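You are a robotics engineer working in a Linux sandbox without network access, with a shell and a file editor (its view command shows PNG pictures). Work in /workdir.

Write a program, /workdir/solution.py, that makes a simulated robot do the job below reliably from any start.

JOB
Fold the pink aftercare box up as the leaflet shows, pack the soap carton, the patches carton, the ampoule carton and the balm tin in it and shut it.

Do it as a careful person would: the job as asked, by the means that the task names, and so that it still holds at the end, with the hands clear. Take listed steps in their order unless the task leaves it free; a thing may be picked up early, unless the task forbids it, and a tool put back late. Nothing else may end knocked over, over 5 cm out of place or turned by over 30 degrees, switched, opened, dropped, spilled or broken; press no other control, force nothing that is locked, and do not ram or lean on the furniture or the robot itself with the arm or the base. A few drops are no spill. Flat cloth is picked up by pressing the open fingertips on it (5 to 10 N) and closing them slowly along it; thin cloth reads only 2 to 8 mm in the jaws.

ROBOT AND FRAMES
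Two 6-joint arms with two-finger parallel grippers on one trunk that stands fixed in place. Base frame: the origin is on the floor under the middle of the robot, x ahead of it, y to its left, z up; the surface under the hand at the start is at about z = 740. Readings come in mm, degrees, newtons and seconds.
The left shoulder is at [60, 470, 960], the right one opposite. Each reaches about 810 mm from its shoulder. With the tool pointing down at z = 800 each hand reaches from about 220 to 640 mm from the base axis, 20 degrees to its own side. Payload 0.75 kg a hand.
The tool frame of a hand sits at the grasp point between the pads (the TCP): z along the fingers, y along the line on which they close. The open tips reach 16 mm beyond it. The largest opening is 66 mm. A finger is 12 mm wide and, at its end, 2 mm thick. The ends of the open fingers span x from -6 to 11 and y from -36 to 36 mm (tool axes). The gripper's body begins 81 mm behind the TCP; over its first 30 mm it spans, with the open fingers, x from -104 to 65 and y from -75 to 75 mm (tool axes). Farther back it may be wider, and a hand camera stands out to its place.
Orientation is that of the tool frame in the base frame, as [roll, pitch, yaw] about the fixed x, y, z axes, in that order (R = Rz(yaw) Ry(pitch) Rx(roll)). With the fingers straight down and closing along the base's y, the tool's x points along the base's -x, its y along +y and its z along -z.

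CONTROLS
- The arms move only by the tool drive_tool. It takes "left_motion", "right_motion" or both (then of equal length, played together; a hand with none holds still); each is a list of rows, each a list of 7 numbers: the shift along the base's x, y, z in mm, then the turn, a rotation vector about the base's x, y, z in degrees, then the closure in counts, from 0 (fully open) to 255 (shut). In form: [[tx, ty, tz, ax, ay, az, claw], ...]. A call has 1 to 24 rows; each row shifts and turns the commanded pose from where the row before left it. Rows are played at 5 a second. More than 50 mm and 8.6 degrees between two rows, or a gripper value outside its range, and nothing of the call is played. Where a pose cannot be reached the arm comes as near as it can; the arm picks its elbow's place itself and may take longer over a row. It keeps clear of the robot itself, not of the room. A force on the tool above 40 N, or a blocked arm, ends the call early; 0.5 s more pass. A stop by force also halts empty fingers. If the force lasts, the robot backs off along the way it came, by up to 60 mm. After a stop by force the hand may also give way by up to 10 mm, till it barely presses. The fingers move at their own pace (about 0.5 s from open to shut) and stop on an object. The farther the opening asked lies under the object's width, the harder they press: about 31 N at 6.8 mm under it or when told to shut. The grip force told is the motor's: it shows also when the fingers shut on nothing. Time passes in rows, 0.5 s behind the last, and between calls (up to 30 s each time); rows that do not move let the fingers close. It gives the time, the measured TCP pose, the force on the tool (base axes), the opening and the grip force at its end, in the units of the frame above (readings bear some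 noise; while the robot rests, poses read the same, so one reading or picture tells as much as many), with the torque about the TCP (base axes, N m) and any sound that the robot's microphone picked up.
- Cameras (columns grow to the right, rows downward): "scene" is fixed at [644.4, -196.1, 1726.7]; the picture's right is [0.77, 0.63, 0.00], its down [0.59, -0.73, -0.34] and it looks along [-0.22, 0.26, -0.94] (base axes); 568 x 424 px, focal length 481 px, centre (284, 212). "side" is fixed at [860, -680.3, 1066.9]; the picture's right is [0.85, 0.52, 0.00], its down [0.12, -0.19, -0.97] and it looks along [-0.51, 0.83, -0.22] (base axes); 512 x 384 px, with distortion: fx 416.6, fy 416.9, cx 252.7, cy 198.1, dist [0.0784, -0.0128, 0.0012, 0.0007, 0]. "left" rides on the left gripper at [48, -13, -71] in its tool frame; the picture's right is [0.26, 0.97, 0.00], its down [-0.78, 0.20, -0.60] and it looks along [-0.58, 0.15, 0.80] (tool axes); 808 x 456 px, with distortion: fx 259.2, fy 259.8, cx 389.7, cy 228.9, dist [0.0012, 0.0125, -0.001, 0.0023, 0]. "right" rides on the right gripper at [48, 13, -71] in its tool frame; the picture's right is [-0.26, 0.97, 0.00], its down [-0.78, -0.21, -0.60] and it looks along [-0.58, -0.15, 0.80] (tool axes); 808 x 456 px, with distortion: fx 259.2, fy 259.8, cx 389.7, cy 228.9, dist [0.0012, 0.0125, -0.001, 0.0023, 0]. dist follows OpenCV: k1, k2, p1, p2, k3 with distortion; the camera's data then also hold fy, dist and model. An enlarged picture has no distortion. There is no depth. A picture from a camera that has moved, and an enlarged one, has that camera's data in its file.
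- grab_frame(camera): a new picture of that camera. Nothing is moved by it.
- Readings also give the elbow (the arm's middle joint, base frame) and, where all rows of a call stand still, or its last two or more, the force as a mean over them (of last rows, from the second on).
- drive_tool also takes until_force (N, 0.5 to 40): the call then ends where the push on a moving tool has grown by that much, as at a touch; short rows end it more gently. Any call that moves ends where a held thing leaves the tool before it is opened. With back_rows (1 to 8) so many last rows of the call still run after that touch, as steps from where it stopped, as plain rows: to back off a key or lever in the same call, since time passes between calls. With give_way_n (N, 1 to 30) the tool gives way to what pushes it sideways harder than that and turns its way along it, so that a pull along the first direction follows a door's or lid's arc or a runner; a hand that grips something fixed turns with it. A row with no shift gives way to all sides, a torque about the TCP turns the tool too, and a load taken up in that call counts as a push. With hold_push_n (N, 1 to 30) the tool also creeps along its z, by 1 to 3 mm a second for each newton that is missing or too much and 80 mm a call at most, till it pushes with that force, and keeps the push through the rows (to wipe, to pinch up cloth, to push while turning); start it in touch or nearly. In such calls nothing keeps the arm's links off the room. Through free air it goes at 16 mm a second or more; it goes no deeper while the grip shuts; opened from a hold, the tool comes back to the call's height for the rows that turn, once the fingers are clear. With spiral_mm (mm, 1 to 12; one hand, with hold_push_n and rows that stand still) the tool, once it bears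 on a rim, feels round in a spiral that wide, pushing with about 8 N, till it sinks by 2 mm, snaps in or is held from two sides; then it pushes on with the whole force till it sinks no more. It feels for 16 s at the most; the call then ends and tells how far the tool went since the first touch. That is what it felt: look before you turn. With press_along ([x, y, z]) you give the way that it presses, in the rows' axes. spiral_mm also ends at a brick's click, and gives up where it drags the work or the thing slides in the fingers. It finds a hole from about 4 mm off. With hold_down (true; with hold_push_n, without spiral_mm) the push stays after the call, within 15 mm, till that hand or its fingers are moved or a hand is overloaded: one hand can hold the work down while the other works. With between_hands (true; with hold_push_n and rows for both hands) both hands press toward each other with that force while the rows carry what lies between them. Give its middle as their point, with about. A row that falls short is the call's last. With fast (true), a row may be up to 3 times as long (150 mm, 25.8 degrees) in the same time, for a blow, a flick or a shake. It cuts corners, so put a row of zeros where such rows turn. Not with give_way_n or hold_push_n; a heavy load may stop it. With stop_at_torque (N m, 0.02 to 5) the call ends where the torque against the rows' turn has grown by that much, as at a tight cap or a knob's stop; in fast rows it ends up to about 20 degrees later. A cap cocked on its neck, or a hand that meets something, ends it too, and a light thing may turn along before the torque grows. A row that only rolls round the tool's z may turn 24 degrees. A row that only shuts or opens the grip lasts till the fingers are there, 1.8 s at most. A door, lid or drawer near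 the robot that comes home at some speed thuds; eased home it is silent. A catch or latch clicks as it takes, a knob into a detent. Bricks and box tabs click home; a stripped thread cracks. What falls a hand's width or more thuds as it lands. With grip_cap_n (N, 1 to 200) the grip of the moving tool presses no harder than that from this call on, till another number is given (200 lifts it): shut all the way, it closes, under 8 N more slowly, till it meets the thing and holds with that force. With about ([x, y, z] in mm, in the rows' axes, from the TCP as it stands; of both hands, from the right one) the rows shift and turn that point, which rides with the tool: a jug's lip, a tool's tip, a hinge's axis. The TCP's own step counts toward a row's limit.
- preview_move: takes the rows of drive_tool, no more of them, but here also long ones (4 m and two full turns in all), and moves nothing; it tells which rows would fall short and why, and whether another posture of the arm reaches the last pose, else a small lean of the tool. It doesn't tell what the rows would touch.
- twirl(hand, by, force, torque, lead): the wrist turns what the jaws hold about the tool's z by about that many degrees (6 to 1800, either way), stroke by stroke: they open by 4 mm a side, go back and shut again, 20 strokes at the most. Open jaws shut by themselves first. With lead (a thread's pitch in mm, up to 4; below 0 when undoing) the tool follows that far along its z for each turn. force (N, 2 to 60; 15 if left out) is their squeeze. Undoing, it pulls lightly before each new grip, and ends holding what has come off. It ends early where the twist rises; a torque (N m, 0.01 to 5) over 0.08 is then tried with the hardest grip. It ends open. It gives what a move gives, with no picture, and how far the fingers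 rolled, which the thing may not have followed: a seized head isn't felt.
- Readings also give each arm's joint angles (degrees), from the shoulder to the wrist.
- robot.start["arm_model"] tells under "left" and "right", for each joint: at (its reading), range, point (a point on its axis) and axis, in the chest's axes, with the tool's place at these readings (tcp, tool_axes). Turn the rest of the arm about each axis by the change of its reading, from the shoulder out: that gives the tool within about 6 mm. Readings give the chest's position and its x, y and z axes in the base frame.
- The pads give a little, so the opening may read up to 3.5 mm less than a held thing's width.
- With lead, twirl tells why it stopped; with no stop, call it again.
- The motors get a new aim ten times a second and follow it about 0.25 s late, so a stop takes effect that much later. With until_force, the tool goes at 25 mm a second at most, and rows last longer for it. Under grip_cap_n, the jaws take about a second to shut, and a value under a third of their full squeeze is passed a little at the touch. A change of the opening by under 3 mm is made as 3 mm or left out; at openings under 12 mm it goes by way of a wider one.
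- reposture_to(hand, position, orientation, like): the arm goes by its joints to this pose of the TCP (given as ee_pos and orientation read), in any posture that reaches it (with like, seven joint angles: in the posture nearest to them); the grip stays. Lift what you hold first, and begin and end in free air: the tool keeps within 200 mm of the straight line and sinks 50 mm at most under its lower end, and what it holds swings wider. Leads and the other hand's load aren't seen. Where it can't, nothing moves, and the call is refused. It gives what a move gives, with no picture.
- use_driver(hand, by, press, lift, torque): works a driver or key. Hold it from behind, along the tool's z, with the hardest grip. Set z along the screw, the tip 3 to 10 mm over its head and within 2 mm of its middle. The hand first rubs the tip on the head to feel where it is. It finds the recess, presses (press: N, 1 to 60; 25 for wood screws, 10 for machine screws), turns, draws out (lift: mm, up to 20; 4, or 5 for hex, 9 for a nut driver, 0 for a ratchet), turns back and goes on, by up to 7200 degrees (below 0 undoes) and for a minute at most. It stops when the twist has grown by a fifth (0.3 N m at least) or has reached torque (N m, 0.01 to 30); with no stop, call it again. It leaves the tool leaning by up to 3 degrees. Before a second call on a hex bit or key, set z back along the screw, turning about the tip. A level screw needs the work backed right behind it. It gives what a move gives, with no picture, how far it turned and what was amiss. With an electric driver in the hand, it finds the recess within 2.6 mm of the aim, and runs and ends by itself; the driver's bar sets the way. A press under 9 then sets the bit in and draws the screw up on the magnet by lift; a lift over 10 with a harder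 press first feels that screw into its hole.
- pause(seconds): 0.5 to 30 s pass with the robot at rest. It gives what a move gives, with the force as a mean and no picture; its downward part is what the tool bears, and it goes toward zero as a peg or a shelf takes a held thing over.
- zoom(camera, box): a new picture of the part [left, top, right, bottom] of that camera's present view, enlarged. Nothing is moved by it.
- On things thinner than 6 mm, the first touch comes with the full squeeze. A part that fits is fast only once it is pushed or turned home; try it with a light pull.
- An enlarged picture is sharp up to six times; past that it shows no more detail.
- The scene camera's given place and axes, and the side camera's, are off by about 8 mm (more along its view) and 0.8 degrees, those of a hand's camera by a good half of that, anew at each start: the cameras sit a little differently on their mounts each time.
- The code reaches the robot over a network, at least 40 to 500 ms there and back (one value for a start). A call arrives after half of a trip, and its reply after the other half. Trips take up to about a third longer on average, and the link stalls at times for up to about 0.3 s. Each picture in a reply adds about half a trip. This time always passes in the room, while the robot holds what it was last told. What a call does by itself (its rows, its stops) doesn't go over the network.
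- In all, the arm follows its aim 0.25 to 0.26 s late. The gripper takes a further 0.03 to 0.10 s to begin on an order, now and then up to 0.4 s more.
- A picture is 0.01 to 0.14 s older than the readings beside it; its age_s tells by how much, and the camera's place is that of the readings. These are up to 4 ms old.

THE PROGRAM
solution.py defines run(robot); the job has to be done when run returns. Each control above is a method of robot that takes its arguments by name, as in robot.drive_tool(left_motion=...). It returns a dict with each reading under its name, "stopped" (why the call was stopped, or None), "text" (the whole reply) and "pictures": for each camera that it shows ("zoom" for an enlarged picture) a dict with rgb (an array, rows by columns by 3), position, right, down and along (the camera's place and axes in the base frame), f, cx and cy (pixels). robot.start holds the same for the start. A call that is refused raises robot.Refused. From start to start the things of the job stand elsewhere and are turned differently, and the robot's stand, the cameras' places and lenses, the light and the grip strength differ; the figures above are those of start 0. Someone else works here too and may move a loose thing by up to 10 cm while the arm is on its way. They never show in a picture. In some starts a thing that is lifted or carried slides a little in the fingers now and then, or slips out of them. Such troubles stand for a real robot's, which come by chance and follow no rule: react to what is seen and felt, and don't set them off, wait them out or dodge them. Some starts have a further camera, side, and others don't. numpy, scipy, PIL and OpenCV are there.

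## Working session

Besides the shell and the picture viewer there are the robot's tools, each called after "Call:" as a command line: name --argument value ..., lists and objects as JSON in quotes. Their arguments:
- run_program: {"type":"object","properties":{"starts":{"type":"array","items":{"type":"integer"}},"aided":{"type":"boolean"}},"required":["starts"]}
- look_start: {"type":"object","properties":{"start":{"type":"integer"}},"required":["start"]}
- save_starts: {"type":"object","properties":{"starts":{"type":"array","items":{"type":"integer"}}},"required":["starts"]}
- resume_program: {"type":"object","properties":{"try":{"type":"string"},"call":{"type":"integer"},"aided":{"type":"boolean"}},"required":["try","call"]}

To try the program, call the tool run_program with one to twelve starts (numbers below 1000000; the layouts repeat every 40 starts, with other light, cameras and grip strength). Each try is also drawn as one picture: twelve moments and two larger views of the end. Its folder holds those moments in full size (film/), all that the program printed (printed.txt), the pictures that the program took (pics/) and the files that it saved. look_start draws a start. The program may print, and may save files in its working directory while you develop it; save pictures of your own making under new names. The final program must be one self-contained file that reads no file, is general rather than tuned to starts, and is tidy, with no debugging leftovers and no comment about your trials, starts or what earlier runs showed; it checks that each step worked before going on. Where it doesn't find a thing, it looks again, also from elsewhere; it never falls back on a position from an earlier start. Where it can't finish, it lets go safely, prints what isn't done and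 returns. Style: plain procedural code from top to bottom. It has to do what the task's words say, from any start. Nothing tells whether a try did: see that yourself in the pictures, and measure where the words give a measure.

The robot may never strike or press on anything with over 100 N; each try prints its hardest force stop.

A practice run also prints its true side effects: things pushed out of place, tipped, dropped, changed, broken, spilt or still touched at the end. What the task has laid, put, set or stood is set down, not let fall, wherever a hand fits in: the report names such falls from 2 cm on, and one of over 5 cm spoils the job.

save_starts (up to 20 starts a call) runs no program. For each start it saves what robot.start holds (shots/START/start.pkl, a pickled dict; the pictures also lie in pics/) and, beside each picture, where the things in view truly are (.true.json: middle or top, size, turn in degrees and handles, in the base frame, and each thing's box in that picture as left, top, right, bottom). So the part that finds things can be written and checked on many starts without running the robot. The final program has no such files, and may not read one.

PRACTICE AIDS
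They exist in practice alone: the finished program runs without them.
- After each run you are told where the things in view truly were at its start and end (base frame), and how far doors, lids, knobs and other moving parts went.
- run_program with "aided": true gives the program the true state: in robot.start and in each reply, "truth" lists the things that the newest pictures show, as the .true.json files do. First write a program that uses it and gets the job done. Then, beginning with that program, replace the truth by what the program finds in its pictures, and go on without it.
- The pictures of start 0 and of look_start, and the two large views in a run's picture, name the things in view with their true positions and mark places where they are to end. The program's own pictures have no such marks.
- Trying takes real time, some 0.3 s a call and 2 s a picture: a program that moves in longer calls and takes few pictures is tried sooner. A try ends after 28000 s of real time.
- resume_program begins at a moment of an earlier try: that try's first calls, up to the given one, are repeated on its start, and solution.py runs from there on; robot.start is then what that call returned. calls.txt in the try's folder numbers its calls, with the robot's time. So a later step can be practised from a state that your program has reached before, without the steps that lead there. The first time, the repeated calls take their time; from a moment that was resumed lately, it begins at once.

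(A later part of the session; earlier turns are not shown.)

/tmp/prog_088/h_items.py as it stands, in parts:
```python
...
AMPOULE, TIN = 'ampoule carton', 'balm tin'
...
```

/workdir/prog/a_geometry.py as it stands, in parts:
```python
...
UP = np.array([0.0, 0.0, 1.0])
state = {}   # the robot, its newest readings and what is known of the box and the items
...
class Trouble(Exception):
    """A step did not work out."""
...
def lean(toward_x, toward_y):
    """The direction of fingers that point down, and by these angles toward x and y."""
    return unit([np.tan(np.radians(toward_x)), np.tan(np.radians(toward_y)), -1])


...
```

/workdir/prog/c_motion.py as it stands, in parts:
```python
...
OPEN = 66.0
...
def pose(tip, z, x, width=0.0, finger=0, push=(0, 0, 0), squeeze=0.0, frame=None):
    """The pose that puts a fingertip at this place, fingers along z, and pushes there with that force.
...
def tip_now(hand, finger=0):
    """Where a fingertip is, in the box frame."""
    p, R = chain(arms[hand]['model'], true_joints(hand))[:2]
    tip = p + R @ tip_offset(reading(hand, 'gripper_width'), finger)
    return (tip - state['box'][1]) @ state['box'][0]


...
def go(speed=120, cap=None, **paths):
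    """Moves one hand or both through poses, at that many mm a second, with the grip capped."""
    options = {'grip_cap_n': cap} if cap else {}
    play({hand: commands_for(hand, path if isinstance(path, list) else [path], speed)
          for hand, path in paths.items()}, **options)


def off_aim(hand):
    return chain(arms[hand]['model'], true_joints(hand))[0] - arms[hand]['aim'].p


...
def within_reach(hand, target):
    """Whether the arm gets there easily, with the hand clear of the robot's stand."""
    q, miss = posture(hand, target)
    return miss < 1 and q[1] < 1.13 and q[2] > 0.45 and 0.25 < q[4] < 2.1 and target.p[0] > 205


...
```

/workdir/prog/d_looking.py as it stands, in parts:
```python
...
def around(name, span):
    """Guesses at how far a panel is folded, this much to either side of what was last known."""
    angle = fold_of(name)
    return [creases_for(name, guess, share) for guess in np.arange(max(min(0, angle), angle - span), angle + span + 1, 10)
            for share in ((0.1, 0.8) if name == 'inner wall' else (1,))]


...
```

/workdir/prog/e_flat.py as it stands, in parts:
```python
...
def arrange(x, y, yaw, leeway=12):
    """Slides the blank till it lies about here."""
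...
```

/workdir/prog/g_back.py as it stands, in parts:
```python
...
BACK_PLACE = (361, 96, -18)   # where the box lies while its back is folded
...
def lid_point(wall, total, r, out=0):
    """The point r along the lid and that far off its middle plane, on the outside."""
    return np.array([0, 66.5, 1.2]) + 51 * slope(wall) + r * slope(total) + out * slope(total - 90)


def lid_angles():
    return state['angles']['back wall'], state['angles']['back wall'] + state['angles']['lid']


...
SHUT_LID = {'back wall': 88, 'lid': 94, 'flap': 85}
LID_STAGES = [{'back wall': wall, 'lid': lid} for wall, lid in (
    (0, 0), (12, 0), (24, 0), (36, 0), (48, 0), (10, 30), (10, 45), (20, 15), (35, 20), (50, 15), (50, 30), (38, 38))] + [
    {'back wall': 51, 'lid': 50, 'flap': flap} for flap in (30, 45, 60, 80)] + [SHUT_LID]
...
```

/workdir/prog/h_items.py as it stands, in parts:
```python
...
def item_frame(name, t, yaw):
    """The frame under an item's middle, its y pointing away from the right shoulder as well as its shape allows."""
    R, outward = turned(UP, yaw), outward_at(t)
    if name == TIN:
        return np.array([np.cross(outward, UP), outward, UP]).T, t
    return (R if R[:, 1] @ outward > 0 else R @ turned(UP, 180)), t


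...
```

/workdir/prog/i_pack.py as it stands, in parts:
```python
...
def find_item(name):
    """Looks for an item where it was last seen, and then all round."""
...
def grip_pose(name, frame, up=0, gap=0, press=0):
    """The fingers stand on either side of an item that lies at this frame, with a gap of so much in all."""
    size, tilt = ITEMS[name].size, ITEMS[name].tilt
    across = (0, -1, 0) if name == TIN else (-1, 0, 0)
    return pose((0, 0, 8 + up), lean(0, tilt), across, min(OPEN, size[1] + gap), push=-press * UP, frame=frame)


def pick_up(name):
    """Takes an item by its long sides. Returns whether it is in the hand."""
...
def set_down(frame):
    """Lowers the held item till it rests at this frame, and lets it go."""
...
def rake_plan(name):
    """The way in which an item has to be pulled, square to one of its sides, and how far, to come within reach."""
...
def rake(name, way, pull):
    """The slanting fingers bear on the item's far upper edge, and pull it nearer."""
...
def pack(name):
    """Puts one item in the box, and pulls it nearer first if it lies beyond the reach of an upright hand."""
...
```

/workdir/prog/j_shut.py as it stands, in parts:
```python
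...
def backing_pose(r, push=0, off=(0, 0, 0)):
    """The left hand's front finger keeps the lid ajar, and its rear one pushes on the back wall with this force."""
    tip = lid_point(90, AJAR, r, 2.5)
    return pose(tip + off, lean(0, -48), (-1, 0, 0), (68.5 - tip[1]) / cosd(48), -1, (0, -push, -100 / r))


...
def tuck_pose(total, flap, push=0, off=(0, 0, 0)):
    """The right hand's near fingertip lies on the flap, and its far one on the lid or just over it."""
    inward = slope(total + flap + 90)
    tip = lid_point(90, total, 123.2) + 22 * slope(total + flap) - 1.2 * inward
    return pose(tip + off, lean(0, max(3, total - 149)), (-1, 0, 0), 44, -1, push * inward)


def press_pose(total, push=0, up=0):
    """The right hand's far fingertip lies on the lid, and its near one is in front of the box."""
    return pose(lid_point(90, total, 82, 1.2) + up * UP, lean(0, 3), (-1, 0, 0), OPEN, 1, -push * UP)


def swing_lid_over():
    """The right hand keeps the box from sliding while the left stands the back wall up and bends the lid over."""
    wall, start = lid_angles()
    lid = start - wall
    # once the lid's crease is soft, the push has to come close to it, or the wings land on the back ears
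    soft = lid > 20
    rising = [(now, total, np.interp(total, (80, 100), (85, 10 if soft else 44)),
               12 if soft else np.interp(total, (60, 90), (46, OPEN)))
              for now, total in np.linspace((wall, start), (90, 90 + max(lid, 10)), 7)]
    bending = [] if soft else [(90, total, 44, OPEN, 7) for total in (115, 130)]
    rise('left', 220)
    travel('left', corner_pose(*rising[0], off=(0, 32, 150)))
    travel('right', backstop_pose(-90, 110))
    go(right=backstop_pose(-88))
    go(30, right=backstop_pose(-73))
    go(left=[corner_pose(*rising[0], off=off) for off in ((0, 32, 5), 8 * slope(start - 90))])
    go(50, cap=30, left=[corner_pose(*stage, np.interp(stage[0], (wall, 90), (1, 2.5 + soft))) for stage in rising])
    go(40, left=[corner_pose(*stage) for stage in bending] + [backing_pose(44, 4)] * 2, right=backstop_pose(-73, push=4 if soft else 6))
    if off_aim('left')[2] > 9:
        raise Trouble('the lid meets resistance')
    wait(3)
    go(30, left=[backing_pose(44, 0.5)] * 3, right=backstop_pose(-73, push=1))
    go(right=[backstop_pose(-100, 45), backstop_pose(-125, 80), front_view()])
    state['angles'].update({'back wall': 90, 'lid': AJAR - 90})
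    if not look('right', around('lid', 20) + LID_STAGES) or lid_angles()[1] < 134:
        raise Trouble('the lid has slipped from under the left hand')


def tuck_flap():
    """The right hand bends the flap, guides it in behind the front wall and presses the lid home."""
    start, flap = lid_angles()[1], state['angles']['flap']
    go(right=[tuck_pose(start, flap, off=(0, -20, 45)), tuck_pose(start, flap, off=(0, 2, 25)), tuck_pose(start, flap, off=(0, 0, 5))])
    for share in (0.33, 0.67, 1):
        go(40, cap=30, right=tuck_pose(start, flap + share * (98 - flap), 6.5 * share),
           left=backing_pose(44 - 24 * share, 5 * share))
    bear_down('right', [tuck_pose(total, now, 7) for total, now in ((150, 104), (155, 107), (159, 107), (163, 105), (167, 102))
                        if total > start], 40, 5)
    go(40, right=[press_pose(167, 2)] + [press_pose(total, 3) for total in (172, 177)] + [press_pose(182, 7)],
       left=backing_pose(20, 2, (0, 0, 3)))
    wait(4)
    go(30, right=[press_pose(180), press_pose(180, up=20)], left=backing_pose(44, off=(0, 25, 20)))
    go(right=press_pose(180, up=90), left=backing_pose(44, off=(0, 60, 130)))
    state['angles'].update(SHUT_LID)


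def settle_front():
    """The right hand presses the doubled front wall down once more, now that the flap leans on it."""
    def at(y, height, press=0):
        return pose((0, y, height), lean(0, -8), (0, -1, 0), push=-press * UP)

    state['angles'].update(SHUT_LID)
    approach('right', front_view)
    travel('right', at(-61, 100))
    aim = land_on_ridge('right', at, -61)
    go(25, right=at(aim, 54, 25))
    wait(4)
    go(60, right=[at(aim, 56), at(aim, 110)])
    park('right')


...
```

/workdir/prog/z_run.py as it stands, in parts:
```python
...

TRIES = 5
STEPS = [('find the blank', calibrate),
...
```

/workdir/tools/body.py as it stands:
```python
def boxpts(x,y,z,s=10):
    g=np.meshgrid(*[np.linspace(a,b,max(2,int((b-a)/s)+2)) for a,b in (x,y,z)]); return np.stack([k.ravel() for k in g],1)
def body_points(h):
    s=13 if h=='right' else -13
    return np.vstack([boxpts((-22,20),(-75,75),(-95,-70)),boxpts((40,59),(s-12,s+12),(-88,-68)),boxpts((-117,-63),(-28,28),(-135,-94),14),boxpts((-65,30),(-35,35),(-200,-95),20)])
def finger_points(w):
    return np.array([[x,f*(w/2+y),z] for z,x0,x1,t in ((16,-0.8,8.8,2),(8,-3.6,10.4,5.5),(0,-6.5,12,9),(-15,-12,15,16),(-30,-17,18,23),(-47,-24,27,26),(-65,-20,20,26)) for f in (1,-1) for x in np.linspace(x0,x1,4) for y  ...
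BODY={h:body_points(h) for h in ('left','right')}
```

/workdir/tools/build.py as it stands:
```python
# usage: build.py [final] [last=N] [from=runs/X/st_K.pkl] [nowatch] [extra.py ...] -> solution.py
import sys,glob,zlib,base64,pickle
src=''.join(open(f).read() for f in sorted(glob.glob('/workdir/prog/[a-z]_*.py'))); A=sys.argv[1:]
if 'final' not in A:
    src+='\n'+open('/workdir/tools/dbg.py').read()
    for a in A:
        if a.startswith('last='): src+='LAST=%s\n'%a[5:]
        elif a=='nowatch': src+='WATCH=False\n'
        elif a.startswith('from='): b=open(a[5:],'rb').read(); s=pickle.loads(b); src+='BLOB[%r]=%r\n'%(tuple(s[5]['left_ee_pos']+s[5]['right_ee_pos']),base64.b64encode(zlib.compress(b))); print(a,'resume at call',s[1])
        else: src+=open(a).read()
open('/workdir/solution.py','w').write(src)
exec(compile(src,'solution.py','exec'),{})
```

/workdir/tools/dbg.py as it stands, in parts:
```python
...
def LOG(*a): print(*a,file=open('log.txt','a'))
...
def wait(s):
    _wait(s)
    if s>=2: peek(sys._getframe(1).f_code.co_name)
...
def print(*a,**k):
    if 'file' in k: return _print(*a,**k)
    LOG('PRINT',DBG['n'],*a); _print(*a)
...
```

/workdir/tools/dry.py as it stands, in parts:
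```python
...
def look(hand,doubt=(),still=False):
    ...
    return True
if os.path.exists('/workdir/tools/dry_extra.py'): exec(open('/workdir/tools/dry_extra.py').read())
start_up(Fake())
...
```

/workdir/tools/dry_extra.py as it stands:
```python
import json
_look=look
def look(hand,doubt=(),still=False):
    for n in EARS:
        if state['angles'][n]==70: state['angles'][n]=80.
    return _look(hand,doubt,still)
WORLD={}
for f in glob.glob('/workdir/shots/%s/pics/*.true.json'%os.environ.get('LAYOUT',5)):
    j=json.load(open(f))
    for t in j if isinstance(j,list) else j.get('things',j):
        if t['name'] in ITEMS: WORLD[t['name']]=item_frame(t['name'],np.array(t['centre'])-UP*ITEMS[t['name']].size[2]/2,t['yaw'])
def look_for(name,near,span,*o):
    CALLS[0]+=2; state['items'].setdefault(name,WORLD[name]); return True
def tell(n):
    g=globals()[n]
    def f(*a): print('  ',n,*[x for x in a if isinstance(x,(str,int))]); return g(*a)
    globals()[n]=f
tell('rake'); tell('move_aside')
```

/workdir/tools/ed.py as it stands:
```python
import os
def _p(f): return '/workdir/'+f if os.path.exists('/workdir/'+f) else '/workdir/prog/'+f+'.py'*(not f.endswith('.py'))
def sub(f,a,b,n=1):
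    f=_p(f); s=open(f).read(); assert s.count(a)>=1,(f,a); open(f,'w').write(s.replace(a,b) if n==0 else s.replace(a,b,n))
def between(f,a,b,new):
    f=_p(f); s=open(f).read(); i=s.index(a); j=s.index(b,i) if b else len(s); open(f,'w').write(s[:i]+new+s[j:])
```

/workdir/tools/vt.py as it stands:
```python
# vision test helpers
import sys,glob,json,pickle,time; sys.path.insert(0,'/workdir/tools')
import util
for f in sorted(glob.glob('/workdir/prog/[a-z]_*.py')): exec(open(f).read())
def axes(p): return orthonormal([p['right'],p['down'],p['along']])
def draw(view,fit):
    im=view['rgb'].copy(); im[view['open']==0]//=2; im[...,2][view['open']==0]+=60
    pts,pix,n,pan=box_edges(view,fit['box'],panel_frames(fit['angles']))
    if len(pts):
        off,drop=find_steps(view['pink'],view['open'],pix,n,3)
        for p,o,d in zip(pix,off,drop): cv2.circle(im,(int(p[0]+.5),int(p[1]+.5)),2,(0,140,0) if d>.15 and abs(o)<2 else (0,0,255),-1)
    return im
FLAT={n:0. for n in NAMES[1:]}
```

View /tmp/a.png

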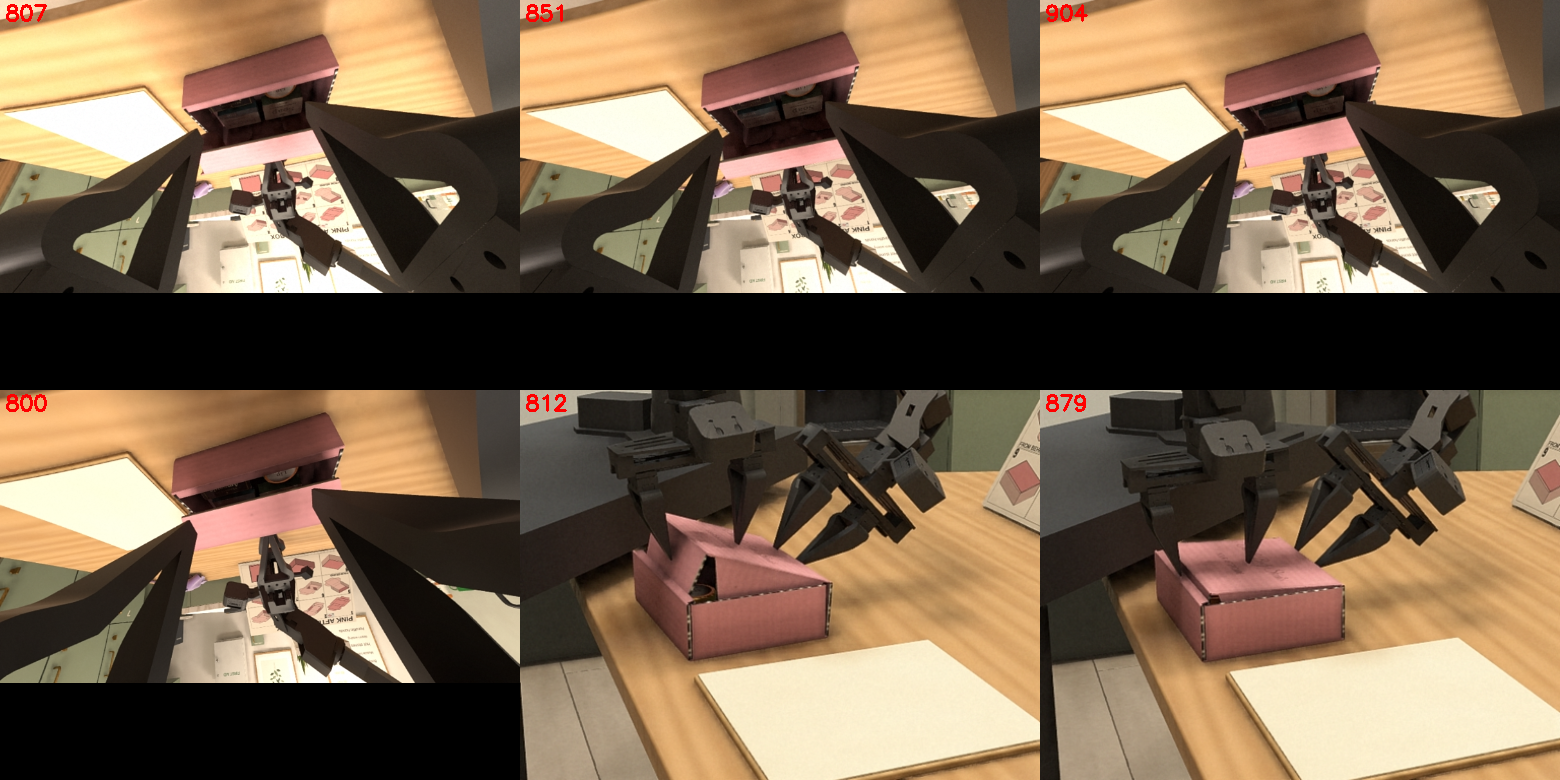

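```bash
cd /workdir && cat > tools/tuck.py <<'EOF'
import sys,glob,re,numpy as np
for d in sorted(glob.glob('/workdir/runs/'+sys.argv[1]+'*')):
    tr={int(l.split()[0]):l for l in open(d+'/trace.txt')}; L=open(d+'/log.txt').readlines()
    def rear(n):
        m=re.search(r' l \[(.*?)\] off \[(.*?)\].*? w ([\d.]+)',tr[n]); return f"{float(m[1].split(',')[1])+float(m[3])/2*.669:.0f}({float(m[2].split(',')[1]):.0f})" if m else ''
    for i,l in enumerate(L):
        m=re.match(r' look (\d+) swing_lid_over r',l)
        if not m or 'FAILED' in l: continue
        n=int(m[1]); a=eval(re.search(r'(\[\S*\]) err',l)[1]); e=re.search(r'err (\[\S*\])',l)
        if not e: continue
        t0=np.array(a)-eval(e[1]); t1=None
        for k in L[i+1:]:
            e=re.search(r'(\[\S*\]) err (\[\S*\])',k)
            if e: t1=np.array(eval(e[1]))-eval(e[2]); break
        ya=np.radians(t0[2]); slide=(t1-t0)[:2]@(-np.sin(ya),np.cos(ya))
        ns=[]; k=n+1
        while k in tr and re.search('tuck_flap|bear_down',tr[k]): ns.append(k); k+=1
        offs=[re.search(r' r \[.*?\] off \[(.*?)\]',tr[k]) for k in ns]
        print(d[-3:],'rear',rear(n-1),*[rear(k) for k in ns if ' l [' in tr[k]][:4],f'slide {slide:.0f}',*re.findall(r'(?:bw|lid|fl)=\S+',l),'| r y',*[f"{float(o[1].split(',')[1]):.0f}" for o in offs if o][:12],'z',*[f"{float(o[1].split(',')[2]):.0f}" for o in offs if o][3:12],'FAIL' if 'PRINT' in L[i+2] else '')
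EOF
python tools/tuck.py 092; python tools/show.py 092_start66 807 790 | tail -5
```

```text
t56 rear 77(9) 71(2) 71(2) 71(2) 67(-2) slide -13 bw=92(90) lid=58(60) fl=55(55) | r y -1 -0 -1 -0 0 0 2 3 3 -0 -0 z -1 4 -0 1 1 2 5 5 
t57 rear 75(7) 68(-1) 68(-1) 67(-2) 67(-2) slide -12 bw=90(90) lid=57(56) fl=52(52) | r y -1 -2 1 1 0 1 1 -0 0 1 -1 -0 z 0 -3 4 2 -2 0 0 -1 -1 
t58 rear 77(8) 75(6) 72(3) 71(2) 68(-1) slide -20 bw=91(90) lid=60(61) fl=49(49) | r y -1 -1 0 -0 0 0 1 1 2 10 10 z 0 5 3 0 -0 0 21 21 
t58 rear 76(7) 75(6) 73(4) 71(2) 68(-1) slide -17 bw=94(90) lid=51(55) fl=77(72) | r y -1 -2 -1 2 1 4 2 3 2 3 1 1 z -1 -1 5 -0 1 1 2 6 6 
t59 rear 78(9) 72(4) 70(2) 68(-1) 67(-2) slide -16 bw=91(90) lid=56(56) fl=49(50) | r y 1 -2 -1 1 2 2 1 3 3 3 0 1 z 2 2 6 -2 2 2 2 6 6 
t60 rear 71(3) 66(-3) 66(-2) 67(-2) 65(-3) slide -12 bw=90(90) lid=58(57) fl=50(50) | r y -1 -2 1 1 3 2 1 1 1 -0 -0 z -0 2 3 0 -0 -0 -0 -0 
t61 rear 75(6) 70(2) 68(-1) 66(-2) 64(-5) slide -16 bw=87(90) lid=63(58) fl=50(50) | r y -4 -4 -2 -1 -0 1 2 2 1 -4 -3 z -2 -1 2 2 2 2 4 4 
t63 rear 74(6) 68(-0) 68(-1) 67(-2) 66(-2) slide -8 bw=91(90) lid=59(59) fl=53(52) | r y -0 2 2 2 4 3 2 -0 1 1 0 0 z 0 2 4 2 -3 0 -1 -1 -1 
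t65 rear 74(5) 66(-3) 66(-3) 66(-3) 66(-3) slide -9 bw=91(90) lid=57(57) fl=51(51) | r y 0 -0 -0 1 4 4 4 3 3 -0 0 z 0 2 2 1 0 1 -2 -2 
t66 rear 69(0) 64(-5) 63(-6) 60(-9) slide 3 bw=91(90) lid=49(49) fl=47(47) | r y 1 -1 3 4 5 4 3 3 5 3 3 3 z -1 4 1 -1 2 9 5 5 5 FAIL
t66 rear 69(-0) 65(-4) 62(-7) 60(-9) slide 1 bw=87(83) lid=61(64) fl=52(54) | r y -2 -2 3 3 2 4 0 2 1 4 4 4 z -0 -4 6 -2 4 3 11 11 11 FAIL
t66 rear 69(0) 64(-4) 62(-7) 60(-9) slide -1 bw=89(83) lid=57(63) fl=78(54) | r y -0 2 3 4 2 4 4 3 4 3 3 3 z -1 -5 4 3 2 7 5 5 5 FAIL
t66 rear 69(1) 64(-5) 61(-8) 59(-10) 65(-3) slide -2 bw=85(83) lid=61(61) fl=52(54) | r y 2 -0 3 3 4 4 4 4 4 0 1 z -2 2 2 1 0 2 -1 -2 
092_start66 807 r FAIL 3 128/0.62/0.7 err [0.0, 0.0, 0.0] bw=90(90)~3.1 lid=48(53)~3.6 fl=45(47)~2.0
092_start66 790 r ok 2 249/0.86/0.7 err [-8.9, 0.9, 0.3] fl=26(47)~4.6
```

View /tmp/a.png

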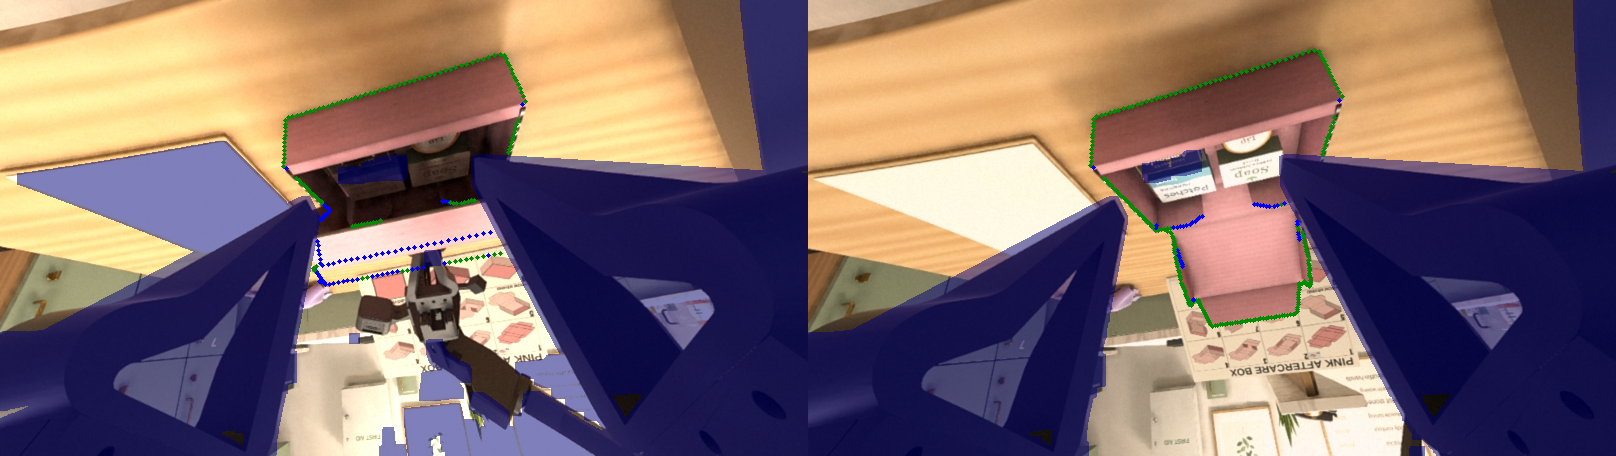

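```bash
cd /workdir && cat > /tmp/e.py <<'EOF'
exec(open('tools/ed.py').read())
sub('j_shut',"look('right', around('lid', 20) + LID_STAGES)","look('right', [{'lid': lid} for lid in range(42, 75, 4)] + LID_STAGES)")
between('j_shut',"def press_pose(","def swing_lid_over",
'''def press_pose(total, push=0, up=0, width=OPEN):
    """The right hand's far fingertip lies on the lid, and its near one is in front of it."""
    return pose(lid_point(90, total, 82, 1.2) + up * UP, lean(0, 3), (-1, 0, 0), width, 1, -push * UP)


''')
between('j_shut',"def tuck_flap(","def settle_front",
'''def tuck_flap():
    """The right hand bends the flap, guides it in behind the front wall and presses the lid home.

    The left hand keeps the box from sliding away, from where it now touches the back wall.
    """
    start, flap = lid_angles()[1], state['angles']['flap']
    behind = np.array([0, tip_now('left', 1)[1] - 70.5, 0])
    go(right=[tuck_pose(start, flap, off=off) for off in ((0, -20, 45), (0, 2, 25), (0, 0, 5))])
    for share in (0.33, 0.67, 1):
        go(40, cap=30, right=tuck_pose(start, flap + share * (102 - flap), 6.5 * share),
           left=backing_pose(44 - 24 * share, 5 * share, behind))
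    for deeper in (0, 5, 10):
        go(25, right=[tuck_pose(max(start, total), now, 7, (0, deeper, 0))
                      for total, now in ((150, 110), (155, 115), (159, 115), (163, 113), (167, 108), (167, 108))])
        if off_aim('right')[2] < 7:
            break
    else:
        raise Trouble('the flap lands on the front wall')
    go(40, right=[press_pose(173, 3, width=50), press_pose(177, 3), press_pose(182, 7)], left=backing_pose(20, 2, behind + 3 * UP))
    wait(4)
    go(30, right=[press_pose(180), press_pose(180, up=20)], left=backing_pose(44, off=(0, 30, 20)))
    go(right=press_pose(180, up=90), left=backing_pose(44, off=(0, 60, 130)))
    state['angles'].update(SHUT_LID)


''')
sub('z_run',"TRIES = 5","TRIES = 6")
sub('tools/dry_extra.py',"state['items'].setdefault(name,WORLD[name]); return True","return state['items'].get(name,WORLD[name])")
EOF
python /tmp/e.py; cat > exp/wingshove.py <<'EOF'
TRIES=2
def shift_box(x,y,yaw,leeway):
    if (x,y,yaw)==BACK_PLACE: arrange(x,y,yaw,leeway)
DONE=set()
def packed(name,flat=True): return name in DONE
def put_in_box(name):
    set_down(state['items'][name]); DONE.add(name)
def crowd():
    k=int(abs(state['robot'].start['left_ee_pos'][0]*10))%3
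    S='soap carton'
    find_item(S)
    if rake_plan(S)[1]>0: rake(S,*rake_plan(S)); find_item(S)
    R,t=state['items'][S]
    if k==0:   # ampoule pulled against the soap
        find_item(AMPOULE); way=rake_plan(AMPOULE)[0]; rake(AMPOULE,way,int((t-state['items'][AMPOULE][1])@way-34))
    else:      # tin set beside the soap
        find_item(TIN)
        if rake_plan(TIN)[1]>0: rake(TIN,*rake_plan(TIN)); find_item(TIN)
        if k==1:
            f=item_frame(TIN,t+R@(10,52,0),0)
            if not within_reach('right',grip_pose(TIN,f)): k=2
            elif pick_up(TIN): go(60,right=[grip_pose(TIN,state['items'][TIN],30),grip_pose(TIN,f,30)]); set_down(f)
        if k==2:
            P='patches carton'; find_item(P); way=rake_plan(P)[0]; rake(P,way,int((state['items'][TIN][1]-state['items'][P][1])@way-44)); S=P
    LOG('CROWDED',k); pack(S)
STEPS=[STEPS[0],STEPS[7],STEPS[8],STEPS[10],('crowd',crowd)]
EOF
python tools/build.py && timeout 500 python tools/dry.py 2>&1 | tail -14 | cut -c1-200; python tools/build.py exp/wingshove.py
```

```text
fold the front ears in 206 fold_ear<fold_front_ears r plat=6
roll the front wall in 634 lift_front<fold_front r table=12
crease the wings 771 bend_panel<fold_flat<fold_wings l table=12
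fold the back wall up 842 push_lid_up<raise_back l table=9
   move_aside balm tin
   rake patches carton 80
pack the patches carton 966 rake<f<pack r lim1=2
   move_aside balm tin
   rake ampoule carton 100
pack the ampoule carton 1020 rake<f<pack r lim1=3
pack the balm tin 1040 set_down<put_in_box<pack r plat=11
shut the lid 1100 swing_lid_over<shut_lid l body=1
calls 1100
```

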